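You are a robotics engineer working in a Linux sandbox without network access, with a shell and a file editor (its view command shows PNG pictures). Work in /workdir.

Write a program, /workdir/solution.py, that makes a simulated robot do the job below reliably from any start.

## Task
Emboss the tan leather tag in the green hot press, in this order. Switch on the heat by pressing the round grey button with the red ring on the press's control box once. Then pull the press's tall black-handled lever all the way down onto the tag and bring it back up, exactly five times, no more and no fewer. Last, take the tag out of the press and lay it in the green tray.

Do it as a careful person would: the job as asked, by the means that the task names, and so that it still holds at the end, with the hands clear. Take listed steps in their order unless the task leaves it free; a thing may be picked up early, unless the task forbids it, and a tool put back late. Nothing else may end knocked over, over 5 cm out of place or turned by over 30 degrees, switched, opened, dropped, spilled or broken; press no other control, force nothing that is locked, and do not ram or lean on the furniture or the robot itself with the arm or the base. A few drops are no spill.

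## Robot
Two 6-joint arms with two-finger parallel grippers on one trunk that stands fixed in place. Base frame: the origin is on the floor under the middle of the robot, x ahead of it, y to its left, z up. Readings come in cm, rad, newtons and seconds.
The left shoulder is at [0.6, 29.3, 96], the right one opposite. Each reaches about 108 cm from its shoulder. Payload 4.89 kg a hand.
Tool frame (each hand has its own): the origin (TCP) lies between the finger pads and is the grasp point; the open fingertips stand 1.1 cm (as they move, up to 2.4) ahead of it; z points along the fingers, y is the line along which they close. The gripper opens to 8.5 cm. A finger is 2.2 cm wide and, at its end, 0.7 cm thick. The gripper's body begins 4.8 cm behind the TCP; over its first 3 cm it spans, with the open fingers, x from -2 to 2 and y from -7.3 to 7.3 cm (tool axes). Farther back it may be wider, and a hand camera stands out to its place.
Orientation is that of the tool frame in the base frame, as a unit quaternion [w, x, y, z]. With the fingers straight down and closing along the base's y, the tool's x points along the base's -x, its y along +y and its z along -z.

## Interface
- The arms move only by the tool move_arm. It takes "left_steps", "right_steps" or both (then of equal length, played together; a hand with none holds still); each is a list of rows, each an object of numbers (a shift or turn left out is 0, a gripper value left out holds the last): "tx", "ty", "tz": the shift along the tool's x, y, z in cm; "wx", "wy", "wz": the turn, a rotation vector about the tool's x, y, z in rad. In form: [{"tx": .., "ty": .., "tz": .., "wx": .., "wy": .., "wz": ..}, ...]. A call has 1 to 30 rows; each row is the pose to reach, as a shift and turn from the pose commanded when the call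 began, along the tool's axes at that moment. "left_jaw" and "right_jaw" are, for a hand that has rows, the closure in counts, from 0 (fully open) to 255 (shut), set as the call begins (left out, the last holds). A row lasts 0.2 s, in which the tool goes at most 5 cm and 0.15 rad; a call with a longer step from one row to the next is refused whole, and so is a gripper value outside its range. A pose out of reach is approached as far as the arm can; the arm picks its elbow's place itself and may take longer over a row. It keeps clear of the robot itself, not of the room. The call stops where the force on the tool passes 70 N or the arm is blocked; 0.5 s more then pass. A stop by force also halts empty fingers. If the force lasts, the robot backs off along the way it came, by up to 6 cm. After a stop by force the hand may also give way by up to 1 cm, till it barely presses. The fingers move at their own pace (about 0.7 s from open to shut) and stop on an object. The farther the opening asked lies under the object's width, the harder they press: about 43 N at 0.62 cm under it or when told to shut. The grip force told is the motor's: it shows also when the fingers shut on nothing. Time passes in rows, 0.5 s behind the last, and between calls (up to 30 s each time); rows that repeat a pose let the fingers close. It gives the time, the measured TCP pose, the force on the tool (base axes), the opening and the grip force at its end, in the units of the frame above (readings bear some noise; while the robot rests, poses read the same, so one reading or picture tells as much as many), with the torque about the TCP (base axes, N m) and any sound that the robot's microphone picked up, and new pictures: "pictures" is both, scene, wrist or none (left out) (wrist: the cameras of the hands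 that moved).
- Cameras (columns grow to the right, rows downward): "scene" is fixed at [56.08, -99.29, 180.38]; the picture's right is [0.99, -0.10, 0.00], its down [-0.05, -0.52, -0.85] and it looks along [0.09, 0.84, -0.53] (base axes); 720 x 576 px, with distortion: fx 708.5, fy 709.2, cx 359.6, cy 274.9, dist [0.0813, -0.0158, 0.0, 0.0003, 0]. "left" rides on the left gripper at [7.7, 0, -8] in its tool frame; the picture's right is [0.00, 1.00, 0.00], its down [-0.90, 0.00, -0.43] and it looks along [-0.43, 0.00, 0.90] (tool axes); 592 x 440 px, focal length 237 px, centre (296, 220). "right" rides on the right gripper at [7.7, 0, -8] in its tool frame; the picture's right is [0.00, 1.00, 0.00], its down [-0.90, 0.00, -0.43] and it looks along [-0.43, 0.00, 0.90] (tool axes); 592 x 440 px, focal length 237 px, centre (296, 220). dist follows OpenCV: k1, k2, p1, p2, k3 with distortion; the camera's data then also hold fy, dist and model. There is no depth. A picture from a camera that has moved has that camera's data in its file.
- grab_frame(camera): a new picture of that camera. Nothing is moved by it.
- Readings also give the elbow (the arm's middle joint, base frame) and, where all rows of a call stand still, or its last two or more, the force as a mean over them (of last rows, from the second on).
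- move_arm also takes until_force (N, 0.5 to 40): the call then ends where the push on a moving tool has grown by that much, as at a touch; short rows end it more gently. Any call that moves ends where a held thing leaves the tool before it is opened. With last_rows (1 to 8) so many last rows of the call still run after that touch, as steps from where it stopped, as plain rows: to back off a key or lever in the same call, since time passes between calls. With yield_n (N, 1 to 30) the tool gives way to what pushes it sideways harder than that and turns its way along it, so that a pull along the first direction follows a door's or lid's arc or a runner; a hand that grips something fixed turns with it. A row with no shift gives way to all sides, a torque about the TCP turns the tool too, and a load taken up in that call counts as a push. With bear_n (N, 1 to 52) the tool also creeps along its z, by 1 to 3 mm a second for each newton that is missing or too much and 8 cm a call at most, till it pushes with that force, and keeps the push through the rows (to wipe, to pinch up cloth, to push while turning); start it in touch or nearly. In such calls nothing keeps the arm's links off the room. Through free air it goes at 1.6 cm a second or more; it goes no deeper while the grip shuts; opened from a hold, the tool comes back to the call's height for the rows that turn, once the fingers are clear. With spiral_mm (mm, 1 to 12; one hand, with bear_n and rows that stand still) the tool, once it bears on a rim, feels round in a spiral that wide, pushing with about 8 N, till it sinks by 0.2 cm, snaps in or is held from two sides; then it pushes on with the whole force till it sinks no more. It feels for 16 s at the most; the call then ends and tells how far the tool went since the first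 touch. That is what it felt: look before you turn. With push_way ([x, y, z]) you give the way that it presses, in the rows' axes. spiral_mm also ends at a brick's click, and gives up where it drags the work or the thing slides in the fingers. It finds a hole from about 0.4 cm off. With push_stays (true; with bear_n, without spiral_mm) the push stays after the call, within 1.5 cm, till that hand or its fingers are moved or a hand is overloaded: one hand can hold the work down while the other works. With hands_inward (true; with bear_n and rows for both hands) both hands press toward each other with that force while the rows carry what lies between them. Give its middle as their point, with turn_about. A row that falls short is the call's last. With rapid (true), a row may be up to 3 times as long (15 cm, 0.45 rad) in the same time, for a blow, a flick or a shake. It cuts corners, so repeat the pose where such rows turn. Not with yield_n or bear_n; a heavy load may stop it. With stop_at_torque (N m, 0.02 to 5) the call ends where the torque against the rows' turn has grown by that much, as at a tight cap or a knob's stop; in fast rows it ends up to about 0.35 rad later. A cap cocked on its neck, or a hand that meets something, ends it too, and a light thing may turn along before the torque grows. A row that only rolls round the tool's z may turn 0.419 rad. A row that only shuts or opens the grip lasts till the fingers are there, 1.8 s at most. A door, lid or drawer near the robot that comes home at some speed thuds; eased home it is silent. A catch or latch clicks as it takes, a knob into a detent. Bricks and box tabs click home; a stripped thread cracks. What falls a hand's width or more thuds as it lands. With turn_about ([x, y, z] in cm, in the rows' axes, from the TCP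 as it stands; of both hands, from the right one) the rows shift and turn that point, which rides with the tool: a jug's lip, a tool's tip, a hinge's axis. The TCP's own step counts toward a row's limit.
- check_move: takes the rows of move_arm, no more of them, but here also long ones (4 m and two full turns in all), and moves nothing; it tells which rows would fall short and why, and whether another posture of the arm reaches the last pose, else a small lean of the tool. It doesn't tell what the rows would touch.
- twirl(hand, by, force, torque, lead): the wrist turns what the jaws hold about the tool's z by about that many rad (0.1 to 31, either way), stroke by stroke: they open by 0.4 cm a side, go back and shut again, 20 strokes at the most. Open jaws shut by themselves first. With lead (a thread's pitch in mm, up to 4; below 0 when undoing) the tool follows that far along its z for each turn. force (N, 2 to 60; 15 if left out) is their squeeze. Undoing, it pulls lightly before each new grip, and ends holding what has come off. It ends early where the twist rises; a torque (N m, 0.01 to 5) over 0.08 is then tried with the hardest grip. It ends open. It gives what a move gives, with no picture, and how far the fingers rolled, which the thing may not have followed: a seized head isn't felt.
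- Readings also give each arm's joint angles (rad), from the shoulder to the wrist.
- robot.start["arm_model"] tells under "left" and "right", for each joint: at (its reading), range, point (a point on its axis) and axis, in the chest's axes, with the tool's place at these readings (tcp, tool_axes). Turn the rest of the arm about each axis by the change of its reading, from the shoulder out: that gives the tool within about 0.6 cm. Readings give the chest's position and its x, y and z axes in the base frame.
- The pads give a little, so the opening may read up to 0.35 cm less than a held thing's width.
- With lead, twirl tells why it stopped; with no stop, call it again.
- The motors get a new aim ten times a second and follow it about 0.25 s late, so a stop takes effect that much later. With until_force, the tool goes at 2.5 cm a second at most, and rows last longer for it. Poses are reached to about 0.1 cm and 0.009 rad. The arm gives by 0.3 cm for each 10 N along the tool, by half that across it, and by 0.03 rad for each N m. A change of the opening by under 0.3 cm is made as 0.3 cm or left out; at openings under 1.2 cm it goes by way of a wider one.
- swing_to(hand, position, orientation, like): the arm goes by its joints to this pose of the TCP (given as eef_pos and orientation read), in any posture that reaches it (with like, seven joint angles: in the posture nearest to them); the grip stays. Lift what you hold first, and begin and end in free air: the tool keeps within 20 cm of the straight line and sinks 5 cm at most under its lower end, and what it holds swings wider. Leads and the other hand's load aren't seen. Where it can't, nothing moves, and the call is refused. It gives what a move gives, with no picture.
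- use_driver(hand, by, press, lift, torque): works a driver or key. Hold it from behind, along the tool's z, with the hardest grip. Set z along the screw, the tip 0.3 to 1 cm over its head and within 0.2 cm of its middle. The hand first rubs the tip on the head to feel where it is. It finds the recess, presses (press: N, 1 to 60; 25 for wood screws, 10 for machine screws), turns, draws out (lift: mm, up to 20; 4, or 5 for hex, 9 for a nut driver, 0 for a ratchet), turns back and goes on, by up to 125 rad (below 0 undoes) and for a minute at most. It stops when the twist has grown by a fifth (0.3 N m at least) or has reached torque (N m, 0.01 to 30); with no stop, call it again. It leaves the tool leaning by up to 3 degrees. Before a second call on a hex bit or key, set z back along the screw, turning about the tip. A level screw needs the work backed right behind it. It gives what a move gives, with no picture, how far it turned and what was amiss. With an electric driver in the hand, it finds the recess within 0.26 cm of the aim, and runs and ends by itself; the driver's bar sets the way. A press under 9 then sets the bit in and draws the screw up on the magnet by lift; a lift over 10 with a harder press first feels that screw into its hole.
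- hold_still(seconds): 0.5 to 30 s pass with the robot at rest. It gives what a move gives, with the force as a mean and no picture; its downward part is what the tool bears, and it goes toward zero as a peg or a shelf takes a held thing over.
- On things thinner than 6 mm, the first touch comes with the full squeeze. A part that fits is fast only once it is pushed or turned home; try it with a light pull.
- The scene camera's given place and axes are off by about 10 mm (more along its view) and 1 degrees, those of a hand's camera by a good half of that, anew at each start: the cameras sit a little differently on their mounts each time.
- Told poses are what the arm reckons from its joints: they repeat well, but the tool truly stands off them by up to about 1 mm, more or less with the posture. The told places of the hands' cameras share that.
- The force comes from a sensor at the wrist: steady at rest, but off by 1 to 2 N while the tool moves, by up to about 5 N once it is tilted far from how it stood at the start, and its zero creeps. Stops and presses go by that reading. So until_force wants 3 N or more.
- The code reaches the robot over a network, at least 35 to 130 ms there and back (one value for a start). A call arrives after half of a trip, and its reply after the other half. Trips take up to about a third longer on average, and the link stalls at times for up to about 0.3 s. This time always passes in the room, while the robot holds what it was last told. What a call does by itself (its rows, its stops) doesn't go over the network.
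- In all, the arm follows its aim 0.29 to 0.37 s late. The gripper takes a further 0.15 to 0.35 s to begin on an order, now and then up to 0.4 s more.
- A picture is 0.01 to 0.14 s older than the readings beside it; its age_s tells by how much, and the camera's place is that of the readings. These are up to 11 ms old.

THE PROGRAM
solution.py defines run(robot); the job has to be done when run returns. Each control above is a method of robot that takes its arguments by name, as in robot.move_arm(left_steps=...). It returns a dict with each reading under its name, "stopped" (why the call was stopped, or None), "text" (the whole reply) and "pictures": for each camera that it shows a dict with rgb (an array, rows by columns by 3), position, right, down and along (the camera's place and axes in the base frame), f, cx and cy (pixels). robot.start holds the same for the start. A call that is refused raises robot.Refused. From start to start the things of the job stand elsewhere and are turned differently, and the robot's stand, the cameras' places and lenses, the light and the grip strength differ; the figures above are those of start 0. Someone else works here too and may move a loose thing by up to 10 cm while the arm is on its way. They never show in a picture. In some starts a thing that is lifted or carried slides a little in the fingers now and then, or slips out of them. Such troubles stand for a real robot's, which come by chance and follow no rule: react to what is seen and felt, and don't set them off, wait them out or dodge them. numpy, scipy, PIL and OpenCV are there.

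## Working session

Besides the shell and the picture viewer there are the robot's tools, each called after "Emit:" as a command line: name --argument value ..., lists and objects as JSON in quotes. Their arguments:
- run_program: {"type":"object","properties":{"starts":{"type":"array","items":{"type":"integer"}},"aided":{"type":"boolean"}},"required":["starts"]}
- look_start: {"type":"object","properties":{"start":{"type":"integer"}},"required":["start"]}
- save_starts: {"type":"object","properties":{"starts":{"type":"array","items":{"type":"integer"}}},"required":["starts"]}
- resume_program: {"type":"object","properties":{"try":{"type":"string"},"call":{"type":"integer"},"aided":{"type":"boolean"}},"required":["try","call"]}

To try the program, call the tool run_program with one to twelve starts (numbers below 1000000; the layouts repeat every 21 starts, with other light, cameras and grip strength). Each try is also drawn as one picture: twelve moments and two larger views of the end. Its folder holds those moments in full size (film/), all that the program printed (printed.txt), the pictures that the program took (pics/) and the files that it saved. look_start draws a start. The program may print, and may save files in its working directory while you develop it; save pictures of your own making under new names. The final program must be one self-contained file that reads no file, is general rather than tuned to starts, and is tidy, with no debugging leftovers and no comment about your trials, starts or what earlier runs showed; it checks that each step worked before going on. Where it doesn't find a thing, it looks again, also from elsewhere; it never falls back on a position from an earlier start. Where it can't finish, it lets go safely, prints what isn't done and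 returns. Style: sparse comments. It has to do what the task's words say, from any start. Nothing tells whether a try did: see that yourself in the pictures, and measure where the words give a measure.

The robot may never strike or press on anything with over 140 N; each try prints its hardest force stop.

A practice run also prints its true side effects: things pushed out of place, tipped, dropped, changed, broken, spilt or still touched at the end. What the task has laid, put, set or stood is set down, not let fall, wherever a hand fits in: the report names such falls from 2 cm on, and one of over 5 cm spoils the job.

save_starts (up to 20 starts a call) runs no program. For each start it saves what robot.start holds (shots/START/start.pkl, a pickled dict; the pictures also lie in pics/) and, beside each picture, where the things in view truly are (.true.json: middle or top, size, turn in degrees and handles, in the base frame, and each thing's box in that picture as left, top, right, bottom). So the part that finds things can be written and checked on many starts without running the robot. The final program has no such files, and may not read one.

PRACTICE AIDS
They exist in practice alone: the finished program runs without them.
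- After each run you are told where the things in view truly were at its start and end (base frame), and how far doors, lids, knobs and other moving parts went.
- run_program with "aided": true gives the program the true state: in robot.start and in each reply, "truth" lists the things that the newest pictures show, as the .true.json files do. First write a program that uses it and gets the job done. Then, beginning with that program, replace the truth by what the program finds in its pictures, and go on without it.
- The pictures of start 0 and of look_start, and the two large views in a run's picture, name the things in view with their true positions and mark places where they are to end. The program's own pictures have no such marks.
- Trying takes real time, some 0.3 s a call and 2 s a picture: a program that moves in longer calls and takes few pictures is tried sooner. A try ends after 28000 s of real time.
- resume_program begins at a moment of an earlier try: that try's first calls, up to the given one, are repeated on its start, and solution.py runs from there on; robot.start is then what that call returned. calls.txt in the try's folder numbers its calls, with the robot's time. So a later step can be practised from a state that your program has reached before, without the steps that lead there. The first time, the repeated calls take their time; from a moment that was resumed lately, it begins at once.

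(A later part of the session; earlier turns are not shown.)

View /workdir/dev/crop.png

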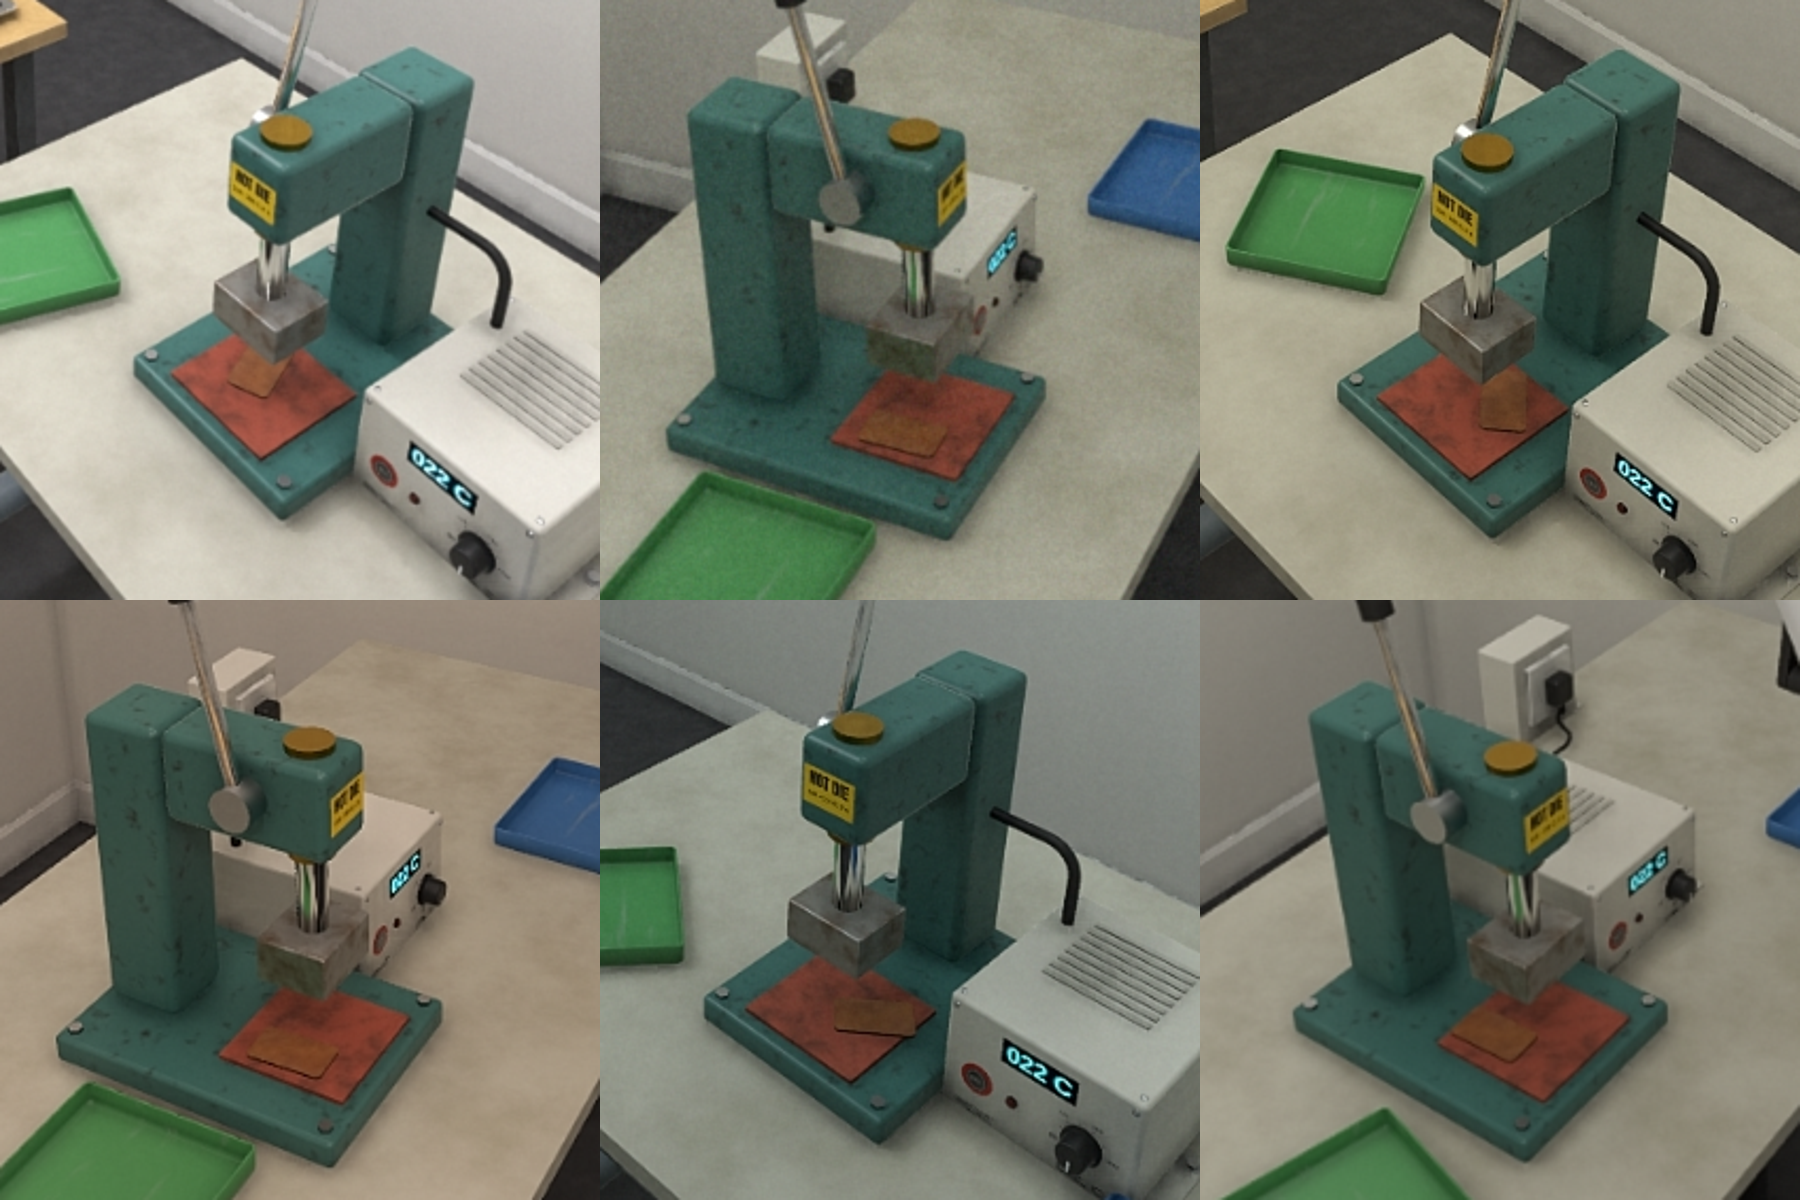

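```bash
cd /workdir; cat > dev/lib.py <<'E'
import numpy as np, cv2
from scipy.spatial.transform import Rotation as Rot, Slerp

def unit(v):
    v=np.asarray(v,float); return v/np.linalg.norm(v)
def rotv(v): return Rot.from_rotvec(v).as_matrix()
def frame(z,x):
    z=unit(z); x=unit(np.asarray(x,float)-z*np.dot(x,z)); return np.column_stack([x,np.cross(z,x),z])
def aim(az,pitch,roll=0):
    """tool z at azimuth az, pitch below horizontal (deg); roll 0 = camera above"""
    a,p=np.radians([az,pitch])
    z=np.array([np.cos(a)*np.cos(p),np.sin(a)*np.cos(p),-np.sin(p)])
    x=np.array([np.cos(a)*np.sin(p),np.sin(a)*np.sin(p),np.cos(p)])
    return frame(z,x)@rotv([0,0,np.radians(roll)])
def q2R(q): return Rot.from_quat([q[1],q[2],q[3],q[0]]).as_matrix()
def R2q(R):
    q=Rot.from_matrix(R).as_quat(); return [float(q[3]),float(q[0]),float(q[1]),float(q[2])]

class Kin:
    def __init__(s,start,side):
        m=start['arm_model'][side]
        C=np.array(start['chest axes']).T; o=np.array(start['chest position'])
        s.idx=[i for i,a in enumerate(m['axis']) if np.linalg.norm(a)>0.5]
        s.at=np.array(m['at'])[s.idx]; s.rng=np.array(m['range'])[s.idx]
        s.pt=np.array(m['point'])[s.idx]@C.T+o
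        s.ax=np.array([unit(C@np.array(m['axis'][i])) for i in s.idx])
        s.tcp=C@np.array(m['tcp'])+o; s.R=Rot.from_matrix(C@np.array(m['tool_axes']).T).as_matrix()
    def fk(s,q):
        R=np.eye(3);t=np.zeros(3);P=[];A=[]
        for i in range(6):
            P.append(R@s.pt[i]+t);A.append(R@s.ax[i])
            r=cv2.Rodrigues(s.ax[i]*(q[i]-s.at[i]))[0]
            t=t+R@(s.pt[i]-r@s.pt[i]);R=R@r
        return R@s.tcp+t,R@s.R,np.array(P),np.array(A)
    def ik(s,p,R,q,it=40):
        q=np.array(q,float)
        for k in range(it):
            p1,R1,P,A=s.fk(q)
            e=np.r_[p-p1,30*cv2.Rodrigues(R@R1.T)[0].ravel()]
            J=np.vstack([np.cross(A,p1-P).T,30*A.T])
            if np.linalg.norm(e)<0.02: return q,np.linalg.svd(J)[1][-1]
            d=J.T@np.linalg.solve(J@J.T+0.5*np.eye(6),e)
            q+=d*min(1,0.4/np.abs(d).max())
        return None,0
    def margin(s,q): return np.minimum(q-s.rng[:,0],s.rng[:,1]-q).min()

def interp(p0,R0,p1,R1,dl=4.0,da=0.12):
    w=Rot.from_matrix(R0.T@R1).as_rotvec()
    n=int(max(1,np.ceil(np.linalg.norm(p1-p0)/dl),np.ceil(np.linalg.norm(w)/da)))
    return [(p0+(p1-p0)*k/n,R0@rotv(w*k/n)) for k in range(1,n+1)]

class Arm:
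    def __init__(s,robot,side):
        s.robot=robot;s.side=side;s.kin=Kin(robot.start,side) if 'arm_model' in robot.start else None;s.take(robot.start)
    def take(s,r):
        s.r=r;s.p=np.array(r[s.side+'_eef_pos']);s.R=q2R(r[s.side+'_orientation'])
        s.q=np.array(r[s.side+'_joint angles'])[[0,1,3,4,5,6]];s.F=np.array(r[s.side+'_contact_force']);s.w=r[s.side+'_gripper_width'];return r
    def play(s,poses,jaw=None,**kw):
        for i in range(0,len(poses),30):
            rows=[]
            for p,R in poses[i:i+30]:
                t=s.R.T@(p-s.p);w=Rot.from_matrix(s.R.T@R).as_rotvec()
                rows.append(dict(zip(('tx','ty','tz','wx','wy','wz'),map(float,np.r_[t,w]))))
            a={s.side+'_steps':rows}
            if jaw is not None:a[s.side+'_jaw']=jaw
            r=s.take(s.robot.move_arm(**a,**kw))
            if r['stopped']: print('STOP',r['stopped']);break
        return r
    def go(s,p,R=None,dl=4.0,da=0.12,**kw):
        R=s.R if R is None else R
        return s.play(interp(s.p,s.R,np.asarray(p,float),R,dl,da),**kw)
    def jgo(s,q,**kw):
        n=1
        while True:
            ps=[s.kin.fk(s.q+(q-s.q)*k/n)[:2] for k in range(n+1)]
            if all(np.linalg.norm(a[0]-b[0])<4 and np.linalg.norm(cv2.Rodrigues(a[1].T@b[1])[0])<0.12 for a,b in zip(ps,ps[1:])):break
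            n+=1
        for i in range(1,n+1,20):
            r=s.play(ps[i:i+20],**kw)
            if r['stopped']:break
        return r
    def show(s,t=''):
        print(t,s.side,'p',s.p.round(2),'z',s.R[:,2].round(3),'x',s.R[:,0].round(3),'q',s.q.round(2),'F',s.F,'w',s.w,'t',s.r['time_s'])
E
cat > dev/k1.py <<'E'
import sys;sys.path.insert(0,'dev')
from lib import *
import pickle
np.set_printoptions(suppress=True,linewidth=200)
d=pickle.load(open('shots/1/start.pkl','rb'))
K={h:Kin(d,h) for h in('left','right')}
def sols(h,p,R,n=60):
    k=K[h];out=[];rs=np.random.RandomState(0)
    for i in range(n):
        q,sv=k.ik(np.array(p,float),R,rs.uniform(k.rng[:,0],k.rng[:,1]),80)
        if q is None:continue
        for j in range(6):
            c=k.rng[j].mean();q[j]=(q[j]-c+np.pi)%(2*np.pi)+c-np.pi
        if k.margin(q)<0:continue
        if all(np.abs(q-o[0]).max()>0.05 for o in out):out.append((q,sv))
    return out
if __name__=='__main__':
  for h,p,R,n in [('right',[81,-21.5,79.5],aim(0,30),'button up'),('right',[81,-21.5,79.5],aim(0,50,180),'button under'),
   ('right',[80,-7,79.5],aim(0,25),'tag0'),('right',[80,-7,79.5],aim(45,25),'tag45'),('right',[80,-7,79.5],aim(-30,25),'tag-30'),('right',[80,-7,79.5],aim(70,35),'tag70'),
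   ('left',[80,-7,79.5],aim(0,25),'tag0'),('left',[80,-7,79.5],aim(-45,25),'tag-45'),('left',[80,-7,79.5],aim(-90,25),'tag-90'),('left',[80,-7,79.5],aim(20,25),'tag20'),
   ('left',[103,23,76],aim(0,25),'tray far'),('left',[103,23,76],aim(0,45),'tray far'),('left',[98,23,76],aim(0,60),'tray far'),('left',[66,35,76],aim(0,45),'tray near'),('right',[103,23,76],aim(30,25),'tray far')]:
    print(h,n)
    for q,sv in sols(h,p,R):
        P=K[h].fk(q)[2]
        print('   ',q.round(2),round(sv,1),'elbow',P[2].round(),'w1',P[3].round(),'w2',P[4].round(),'w3',P[5].round())
E
python3 dev/k1.py
```

```text
right button up
    [ 0.13  0.82  1.44  0.16 -1.68  0.06] 13.0 elbow [ 37. -37. 125.] w1 [ 67. -33. 100.] w2 [ 65. -21. 100.] w3 [ 69. -22.  87.]
right button under
    [0.12 0.85 1.7  3.24 1.65 0.09] 15.1 elbow [ 38. -38. 124.] w1 [ 59. -35.  92.] w2 [ 58. -22.  92.] w3 [ 72. -21.  90.]
    [ 0.12  0.92  1.1  -0.42 -1.65 -3.05] 10.9 elbow [ 40. -37. 122.] w1 [ 75. -33. 104.] w2 [ 73. -21. 104.] w3 [ 72. -21.  90.]
right tag0
    [ 0.38  0.92  1.27  0.16 -1.91  0.17] 11.7 elbow [ 37. -29. 122.] w1 [ 67. -17.  99.] w2 [62. -5. 99.] w3 [67. -7. 86.]
    [ 0.38  1.1   1.54  3.75  1.91 -2.98] 15.9 elbow [ 41. -27. 115.] w1 [ 59. -20.  81.] w2 [54. -9. 81.] w3 [67. -7. 86.]
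right tag45
    [ 0.1   0.92  1.29  0.1  -0.96 -0.33] 11.3 elbow [ 40. -38. 122.] w1 [ 71. -35.  98.] w2 [ 70. -22.  98.] w3 [ 71. -16.  86.]
    [0.1  1.08 1.6  3.71 0.96 2.81] 14.8 elbow [ 43. -37. 116.] w1 [ 61. -36.  81.] w2 [ 59. -23.  81.] w3 [ 71. -16.  86.]
right tag-30
    [ 0.51  1.23  0.67 -0.4  -2.46  0.61] 6.1 elbow [ 41. -22. 110.] w1 [73. -4. 97.] w2 [67.  7. 97.] w3 [69. -1. 86.]
    [ 0.51  1.16  1.3   3.3   2.46 -2.53] 11.1 elbow [ 40. -22. 113.] w1 [ 61. -10.  82.] w2 [55.  1. 82.] w3 [69. -1. 86.]
right tag70
    [ 0.04  1.2   0.71 -0.73 -0.71 -0.95] 6.9 elbow [ 46. -40. 111.] w1 [ 83. -38.  98.] w2 [ 82. -25.  98.] w3 [ 76. -18.  88.]
    [0.04 0.98 1.51 2.99 0.71 2.2 ] 10.9 elbow [ 41. -40. 120.] w1 [ 65. -39.  89.] w2 [ 64. -26.  89.] w3 [ 76. -18.  88.]
left tag0
    [ 0.57  1.15  0.81 -0.12 -2.08  0.26] 8.3 elbow [ 38.  21. 113.] w1 [69.  1. 98.] w2 [ 62. -10.  98.] w3 [67. -7. 86.]
    [ 0.57  1.22  1.22  3.5   2.08 -2.88] 14.4 elbow [ 39.  20. 111.] w1 [61.  6. 81.] w2 [54. -4. 81.] w3 [67. -7. 86.]
left tag-45
    [ 0.32  1.03  1.05  0.03 -1.15 -0.21] 10.9 elbow [ 40.  30. 118.] w1 [73. 19. 99.] w2 [69.  7. 99.] w3 [71.  2. 86.]
    [0.32 1.16 1.37 3.62 1.15 2.93] 17.0 elbow [ 43.  29. 113.] w1 [64. 22. 81.] w2 [60. 10. 81.] w3 [71.  2. 86.]
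left tag-90
    [0.18 1.17 1.13 2.67 0.47 1.98] 7.9 elbow [ 44.  34. 112.] w1 [73. 29. 86.] w2 [71. 17. 86.] w3 [80.  6. 86.]
left tag20
    [ 0.64  1.28  1.01  3.16  2.43 -2.57] 11.2 elbow [ 38.  17. 108.] w1 [62. -0. 82.] w2 [ 54. -11.  82.] w3 [ 68. -11.  86.]
left tray far
    [ 0.07  1.41  0.34 -0.25 -1.64  0.03] 4.5 elbow [ 48.  38. 103.] w1 [86. 35. 95.] w2 [85. 23. 95.] w3 [90. 23. 82.]
left tray far
left tray far
left tray near
    [-0.15  0.61  1.87  0.11 -1.46 -0.11] 14.1 elbow [ 30.  45. 131.] w1 [ 54.  49. 100.] w2 [ 56.  36. 100.] w3 [56. 35. 86.]
    [-0.15  0.81  2.24  3.84  1.46  3.03] 13.2 elbow [ 37.  46. 125.] w1 [40. 46. 86.] w2 [42. 34. 86.] w3 [56. 35. 86.]
right tray far
```

```bash
cd /workdir; cat > dev/e1.py <<'E'
np.set_printoptions(suppress=True,linewidth=200)
def swing(A,p,R,seed):
    q,sv=A.kin.ik(np.array(p,float),R,seed,100)
    like=[float(v) for v in np.insert(q,2,0)]
    print('swing',q.round(2),sv)
    try:
        r=A.take(A.robot.swing_to(hand=A.side,position=[float(v) for v in p],orientation=R2q(R),like=like))
        print(r['text'])
    except A.robot.Refused as e:
        print('refused',e)
    A.show()
def run(robot):
    L=Arm(robot,'left');Rr=Arm(robot,'right')
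    swing(Rr,[55,-35,115],aim(0,35),[0.1,0.3,1.6,0.2,-1.6,0])
    swing(L,[55,15,115],aim(-20,35),[0.1,0.3,1.6,0.2,-1.6,0])
    robot.grab_frame(camera='scene');print(robot.grab_frame(camera='left')['text']);robot.grab_frame(camera='right')
    for p,R in [([62,-7,105],aim(0,10)),([62,-7,95],aim(0,15)),([66,-7,86],aim(0,15)),([70,-7,82],aim(0,20)),([70,8,86],aim(-50,20)),([78,14,88],aim(-75,20)),([72,22,105],aim(-65,5)),([60,20,115],aim(-30,10))]:
        L.go(p,R,pictures='both');L.show()
    L.go([50,30,115],aim(-10,30))
    for p,R in [([62,-22,95],aim(0,20)),([70,-22,85],aim(0,25)),([77,-21.5,81],aim(0,30)),([68,-22,92],aim(35,25)),([55,-30,115],aim(0,30))]:
        Rr.go(p,R,pictures='both');Rr.show()
    # look at each other
    L.go([62,8,120],aim(0,0));Rr.go([50,-14,118],aim(75,-10),pictures='both');Rr.show()
    Rr.go([54,-14,118],aim(75,-10),pictures='wrist')
    L.go([62,8,120],aim(0,0),jaw=255,pictures='wrist');robot.grab_frame(camera='right')
    L.go([62,8,120],aim(0,0,90),pictures='wrist');robot.grab_frame(camera='right')
    L.go([62,8,120],aim(0,0,90),jaw=0,pictures='wrist');robot.grab_frame(camera='right')
    L.show()
E
cat dev/lib.py dev/e1.py > solution.py
```

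```text
(no output)
```

Emit:
run_program --starts '[1]'

```text
start 1: the program ran to its end; ended at 45 s after 28 calls; force stops 0; side effects: none; picture: runs/003_start1/film.png
truly, at the start (base frame, cm): heat switch of the press middle [83.0, -21.5, 79.0], slid to -0.0 (shut 0.0, open 0.2); press lever middle [88.8, -2.0, 116.6], turned to -0.0 degrees (shut 0.0, open 90.0); tan leather tag middle [83.3, -5.5, 78.3], turned -158.0 degrees; tray for finished tags top [74.7, 25.0, 74.8], turned -108.0 degrees
truly, at the end (base frame, cm): heat switch of the press middle [83.0, -21.5, 79.0], slid to -0.0 (shut 0.0, open 0.2); press lever middle [88.8, -2.0, 116.6], turned to -0.0 degrees (shut 0.0, open 90.0); tan leather tag middle [83.3, -5.5, 78.3], turned -158.0 degrees; tray for finished tags top [74.7, 25.0, 74.8], turned -108.0 degrees; heated die middle [82.0, -7.0, 91.3], slid to -0.0 (shut 0.0, open 6.9)
truly, parts that move: heat switch of the press slides from 0 (shut) to 2 (open) mm: -0 at the start, -0 to -0 on the way, -0 at the end; press lever turns from 0 (shut) to 90 (open) degrees: -0 at the start, -0 to -0 on the way, -0 at the end; temperature dial of the press turns from 0 (shut) to 270 (open) degrees: 0 at the start, 0 to 0 on the way, 0 at the end; heated die slides from 0 (shut) to 69 (open) mm: -0 at the start, -0 to -0 on the way, -0 at the end
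 position: [0.0, -0.0, 95.99]
chest axes: [[1.0, 0.0, 0.0], [0.0, 1.0, 0.0001], [0.0, -0.0001, 1.0]]
 left p [ 55.    14.99 115.02] z [ 0.771 -0.283 -0.571] x [ 0.537 -0.194  0.821] q [ 0.21  0.01  1.6  -0.57 -1.45 -0.08] F [ 2.6  0.5 -0.6] w 8.5 t 8.3
taken
 left p [ 61.96  -6.96 104.85] z [ 0.984  0.002 -0.176] x [ 0.176 -0.007  0.984] q [ 0.76  0.56  1.36  0.1  -2.32  0.16] F [ 2.5  2.  -2.9] w 8.5 t 10.8
 left p [62.08 -7.01 95.03] z [ 0.965  0.002 -0.261] x [0.261 0.006 0.965] q [ 0.75  0.67  1.4   0.14 -2.29  0.24] F [ 2.4  1.6 -1.8] w 8.5 t 12.0
 left p [65.99 -7.   85.96] z [ 0.967 -0.004 -0.254] x [ 0.254 -0.002  0.967] q [ 0.71  0.83  1.38  0.3  -2.25  0.21] F [ 2.2  1.5 -1.8] w 8.5 t 13.2
 left p [70.   -7.   81.95] z [ 0.938  0.    -0.348] x [0.348 0.    0.938] q [ 0.66  0.94  1.22  0.15 -2.18  0.26] F [ 1.8  1.4 -1.7] w 8.5 t 14.3
 left p [69.94  7.94 86.15] z [ 0.609 -0.714 -0.345] x [ 0.219 -0.267  0.939] q [ 0.07  0.65  1.65  0.25 -0.83 -0.35] F [ 3.8 -0.4 -0.8] w 8.5 t 16.5
 left p [77.97 13.97 87.96] z [ 0.243 -0.907 -0.343] x [ 0.088 -0.331  0.939] q [-0.11  1.11  0.85 -0.79 -0.38 -1.16] F [ 2.8 -2.3 -0.7] w 8.5 t 18.0
 left p [ 72.04  22.19 104.94] z [ 0.42  -0.904 -0.081] x [ 0.036 -0.073  0.997] q [-0.28  0.58  1.41 -0.07 -0.18 -0.48] F [ 3.9 -1.6 -1.9] w 8.5 t 19.8
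 left p [ 60.02  20.08 115.  ] z [ 0.851 -0.496 -0.171] x [ 0.15  -0.083  0.985] q [-0.11 -0.09  1.9   0.03 -0.95 -0.12] F [ 3.5  0.5 -2.1] w 8.5 t 21.8
 right p [ 62.08 -22.07  95.01] z [ 0.94   0.    -0.341] x [0.341 0.    0.94 ] q [ 0.19  0.23  2.03  0.33 -1.75  0.06] F [0.3 3.9 2.4] w 8.5 t 25.5
 right p [ 70.04 -22.04  85.  ] z [ 0.909 -0.005 -0.417] x [0.417 0.003 0.909] q [ 0.15  0.54  1.84  0.38 -1.72  0.06] F [0.5 4.  1.4] w 8.5 t 26.9
 right p [ 76.99 -21.4   80.99] z [ 0.864  0.003 -0.504] x [ 0.504 -0.002  0.864] q [ 0.14  0.73  1.57  0.19 -1.69  0.07] F [-0.2  3.2  1.3] w 8.5 t 28.2
 right p [ 67.95 -22.04  92.09] z [ 0.746  0.514 -0.424] x [0.346 0.245 0.906] q [-0.14  0.41  1.82  0.1  -0.91 -0.38] F [0.2 2.1 3.1] w 8.5 t 30.0
 right p [ 55.08 -30.2  114.83] z [ 0.865  0.01  -0.501] x [ 0.501 -0.006  0.865] q [-0.07 -0.16  1.79 -0.47 -1.5  -0.03] F [0.9 3.3 1.3] w 8.5 t 32.1
 right p [ 50.03 -14.01 117.93] z [0.258 0.952 0.164] x [-0.042 -0.158  0.987] q [-0.23 -0.16  2.32  1.95 -0.17  1.35] F [0.4 3.1 5.8] w 8.5 t 37.6
 left p [ 62.01   8.04 120.05] z [1.    0.    0.004] x [ 0. -1.  0.] q [ 0.52  0.14  1.63  0.21 -2.1  -1.57] F [ 2.5  1.4 -3.1] w 8.5 t 45.2
```

```bash
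cd /workdir; ls runs/003_start1 runs/003_start1/pics; cat runs/003_start1/calls.txt | cut -c1-200; head -60 runs/003_start1/printed.txt
```

```text
runs/003_start1:
calls.txt
film
film.png
pics
printed.txt
solution.py

runs/003_start1/pics:
000_left.json
000_left.png
000_right.json
000_right.png
000_scene.json
000_scene.png
004_scene.json
004_scene.png
005_left.json
005_left.png
006_right.json
006_right.png
007_left.json
007_left.png
007_scene.json
007_scene.png
008_left.json
008_left.png
008_scene.json
008_scene.png
009_left.json
009_left.png
009_scene.json
009_scene.png
010_left.json
010_left.png
010_scene.json
010_scene.png
011_left.json
011_left.png
011_scene.json
011_scene.png
012_left.json
012_left.png
012_scene.json
012_scene.png
013_left.json
013_left.png
013_scene.json
013_scene.png
014_left.json
014_left.png
014_scene.json
014_scene.png
016_right.json
016_right.png
016_scene.json
016_scene.png
017_right.json
017_right.png
017_scene.json
017_scene.png
018_right.json
018_right.png
018_scene.json
018_scene.png
019_right.json
019_right.png
019_scene.json
019_scene.png
020_right.json
020_right.png
020_scene.json
020_scene.png
022_right.json
022_right.png
022_scene.json
022_scene.png
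023_right.json
023_right.png
024_left.json
024_left.png
025_right.json
025_right.png
026_left.json
026_left.png
028_right.json
028_right.png
029_left.json
029_left.png
030_right.json
030_right.png
1 4.1 s swing_to
2 8.3 s swing_to
3 8.4 s grab_frame
4 8.5 s grab_frame
5 8.6 s grab_frame
6 10.8 s move_arm
7 12.0 s move_arm
8 13.2 s move_arm
9 14.3 s move_arm
10 16.5 s move_arm
11 18.0 s move_arm
12 19.8 s move_arm
13 21.8 s move_arm
14 23.5 s move_arm
15 25.5 s move_arm
16 26.9 s move_arm
17 28.2 s move_arm
18 30.0 s move_arm
19 32.1 s move_arm
20 34.1 s move_arm
21 37.6 s move_arm
22 38.8 s move_arm
23 40.2 s move_arm
24 40.3 s grab_frame
25 43.7 s move_arm
26 43.8 s grab_frame
27 45.2 s move_arm
28 45.2 s grab_frame
swing [-0.23 -0.15  1.75 -0.6  -1.38 -0.13] 11.57656728225091
time_s: 4.1
left_eef_pos: [37.62, 9.31, 141.07]
left_orientation: [0.0, 0.0, 1.0, 0.0]
left_contact_force: [-0.1, -0.1, -0.1]
left_ft_torque: [0.02, -0.01, 0.0]
left_gripper_width: 8.5
left_finger_force: 0.0
left_joint angles: [0.503, 0.12, 0.0, 0.688, 0.808, 1.571, 0.503]
left_elbow: [10.09, 38.88, 138.21]
right_eef_pos: [54.97, -34.98, 114.98]
right_orientation: [-0.001, 0.888, 0.0, 0.46]
right_contact_force: [1.2, 2.7, 1.6]
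right_ft_torque: [-0.19, 0.29, -0.32]
right_gripper_width: 8.5
right_finger_force: 0.0
right_joint angles: [-0.227, -0.154, 0.0, 1.749, -0.602, -1.384, -0.133]
right_elbow: [-0.1, -39.92, 138.0]
chest position: [0.0, 0.01, 95.99]
chest axes: [[1.0, 0.0, 0.0], [0.0, 1.0, 0.0], [0.0, 0.0, 1.0]]
 right p [ 54.97 -34.98 114.98] z [ 0.817  0.002 -0.577] x [ 0.577 -0.001  0.817] q [-0.23 -0.15  1.75 -0.6  -1.38 -0.13] F [1.2 2.7 1.6] w 8.5 t 4.1
swing [ 0.21  0.01  1.6  -0.58 -1.46 -0.08] 13.257974572831113
time_s: 8.3
left_eef_pos: [55.0, 14.99, 115.02]
left_orientation: [0.082, 0.873, -0.154, 0.456]
left_contact_force: [2.6, 0.5, -0.6]
left_ft_torque: [-0.05, 0.17, -0.17]
left_gripper_width: 8.5
left_finger_force: 0.0
left_joint angles: [0.209, 0.01, 0.0, 1.599, -0.574, -1.452, -0.08]
left_elbow: [6.32, 41.2, 138.5]
right_eef_pos: [55.02, -34.99, 114.98]
right_orientation: [0.0, 0.888, 0.0, 0.46]
right_contact_force: [0.5, 2.5, 1.2]
right_ft_torque: [-0.19, 0.17, -0.32]
right_gripper_width: 8.5
right_finger_force: 0.0
right_joint angles: [-0.227, -0.152, 0.0, 1.747, -0.602, -1.386, -0.133]
right_elbow: [-0.1, -39.92, 138.0]
chest position: [0.0, -0.0, 95.99]
chest axes: [[1.0, 0.0, 0.0], [0.0, 1.0, 0.0001], [0.0, -0.0001, 1.0]]
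 left p [ 55.    14.99 115.02] z [ 0.771 -0.283 -0.571] x [ 0.537 -0.194  0.821] q [ 0.21  0.01  1.6  -0.57 -1.45 -0.08] F [ 2.6  0.5 -0.6] w 8.5 t 8.3
taken
 left p [ 61.96  -6.96 104.85] z [ 0.984  0.002 -0.176] x [ 0.176 -0.007  0.984] q [ 0.76  0.56  1.36  0.1  -2.32  0.16] F [ 2.5  2.  -2.9] w 8.5 t 10.8
 left p [62.08 -7.01 95.03] z [ 0.965  0.002 -0.261] x [0.261 0.006 0.965] q [ 0.75  0.67  1.4   0.14 -2.29  0.24] F [ 2.4  1.6 -1.8] w 8.5 t 12.0
 left p [65.99 -7.   85.96] z [ 0.967 -0.004 -0.254] x [ 0.254 -0.002  0.967] q [ 0.71  0.83  1.38  0.3  -2.25  0.21] F [ 2.2  1.5 -1.8] w 8.5 t 13.2
 left p [70.   -7.   81.95] z [ 0.938  0.    -0.348] x [0.348 0.    0.938] q [ 0.66  0.94  1.22  0.15 -2.18  0.26] F [ 1.8  1.4 -1.7] w 8.5 t 14.3
 left p [69.94  7.94 86.15] z [ 0.609 -0.714 -0.345] x [ 0.219 -0.267  0.939] q [ 0.07  0.65  1.65  0.25 -0.83 -0.35] F [ 3.8 -0.4 -0.8] w 8.5 t 16.5
 left p [77.97 13.97 87.96] z [ 0.243 -0.907 -0.343] x [ 0.088 -0.331  0.939] q [-0.11  1.11  0.85 -0.79 -0.38 -1.16] F [ 2.8 -2.3 -0.7] w 8.5 t 18.0
 left p [ 72.04  22.19 104.94] z [ 0.42  -0.904 -0.081] x [ 0.036 -0.073  0.997] q [-0.28  0.58  1.41 -0.07 -0.18 -0.48] F [ 3.9 -1.6 -1.9] w 8.5 t 19.8
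 left p [ 60.02  20.08 115.  ] z [ 0.851 -0.496 -0.171] x [ 0.15  -0.083  0.985] q [-0.11 -0.09  1.9   0.03 -0.95 -0.12] F [ 3.5  0.5 -2.1] w 8.5 t 21.8
 right p [ 62.08 -22.07  95.01] z [ 0.94   0.    -0.341] x [0.341 0.    0.94 ] q [ 0.19  0.23  2.03  0.33 -1.75  0.06] F [0.3 3.9 2.4] w 8.5 t 25.5
 right p [ 70.04 -22.04  85.  ] z [ 0.909 -0.005 -0.417] x [0.417 0.003 0.909] q [ 0.15  0.54  1.84  0.38 -1.72  0.06] F [0.5 4.  1.4] w 8.5 t 26.9
 right p [ 76.99 -21.4   80.99] z [ 0.864  0.003 -0.504] x [ 0.504 -0.002  0.864] q [ 0.14  0.73  1.57  0.19 -1.69  0.07] F [-0.2  3.2  1.3] w 8.5 t 28.2
 right p [ 67.95 -22.04  92.09] z [ 0.746  0.514 -0.424] x [0.346 0.245 0.906] q [-0.14  0.41  1.82  0.1  -0.91 -0.38] F [0.2 2.1 3.1] w 8.5 t 30.0
 right p [ 55.08 -30.2  114.83] z [ 0.865  0.01  -0.501] x [ 0.501 -0.006  0.865] q [-0.07 -0.16  1.79 -0.47 -1.5  -0.03] F [0.9 3.3 1.3] w 8.5 t 32.1
 right p [ 50.03 -14.01 117.93] z [0.258 0.952 0.164] x [-0.042 -0.158  0.987] q [-0.23 -0.16  2.32  1.95 -0.17  1.35] F [0.4 3.1 5.8] w 8.5 t 37.6
 left p [ 62.01   8.04 120.05] z [1.    0.    0.004] x [ 0. -1.  0.] q [ 0.52  0.14  1.63  0.21 -2.1  -1.57] F [ 2.5  1.4 -3.1] w 8.5 t 45.2
```

View /workdir/runs/003_start1/film.png

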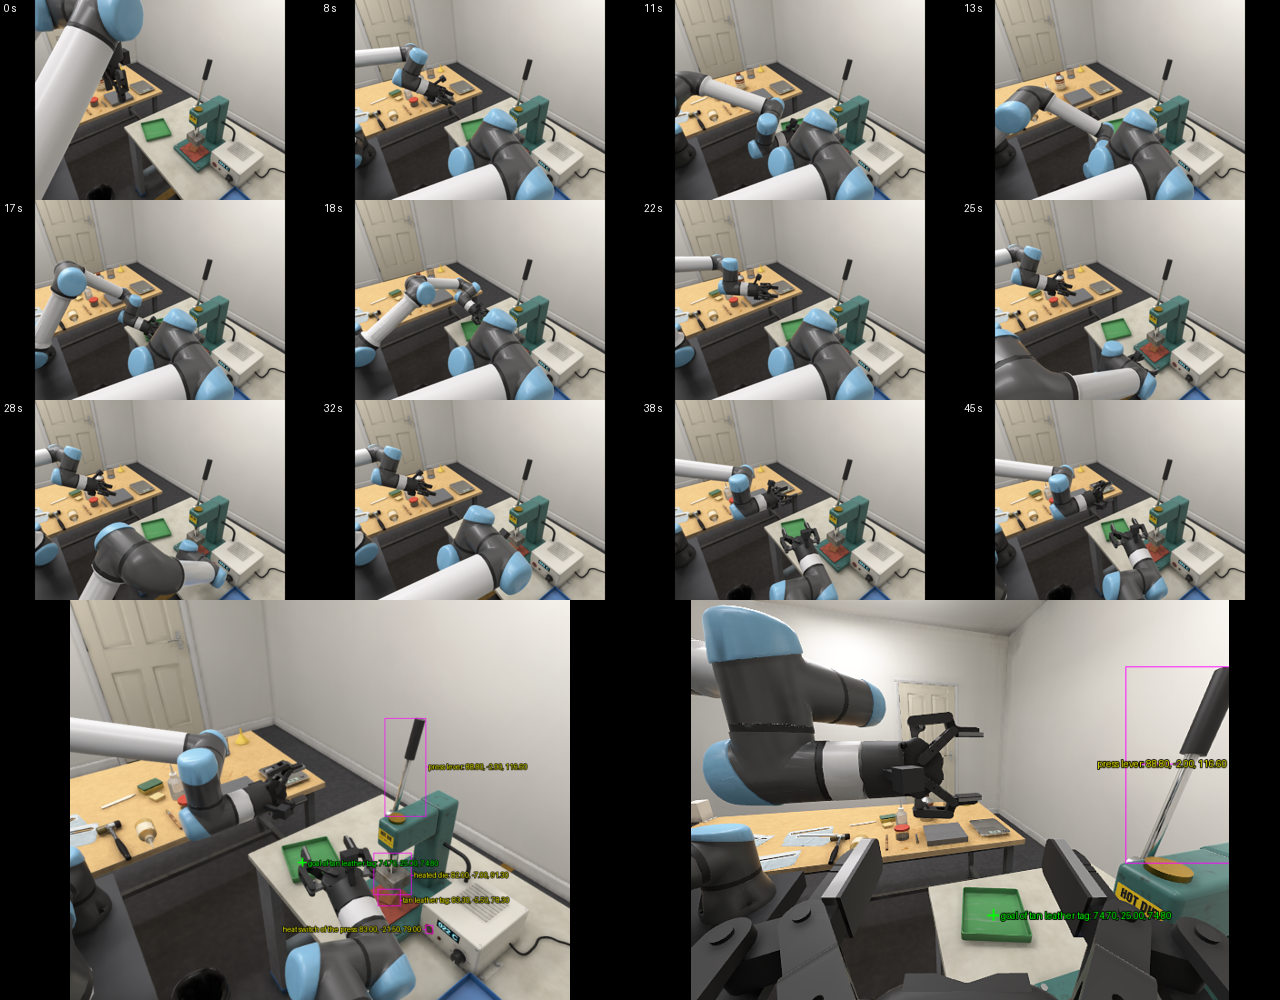

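```bash
cd /workdir; cat > dev/mont.py <<'E'
import sys
from PIL import Image, ImageDraw
out=sys.argv[1];cols=int(sys.argv[2]);sc=float(sys.argv[3]);fs=sys.argv[4:]
ims=[Image.open(f).convert('RGB') for f in fs]
w=int(max(i.width for i in ims)*sc);h=int(max(i.height for i in ims)*sc)
W=Image.new('RGB',(w*cols,h*((len(ims)+cols-1)//cols)))
for i,(f,im) in enumerate(zip(fs,ims)):
    im=im.resize((int(im.width*sc),int(im.height*sc)),Image.BICUBIC);ImageDraw.Draw(im).text((3,3),'/'.join(f.split('/')[-3::2]),fill=(255,255,0))
    W.paste(im,((i%cols)*w,(i//cols)*h))
W.save(out)
E
P=runs/003_start1/pics; python3 dev/mont.py dev/a.png 3 1.1 $P/00[5789]_left.png $P/01[0-4]_left.png; python3 dev/mont.py dev/b.png 3 1.1 $P/01[6-9]_right.png $P/02[2358]_right.png $P/030_right.png
```

```text
(no output)
```

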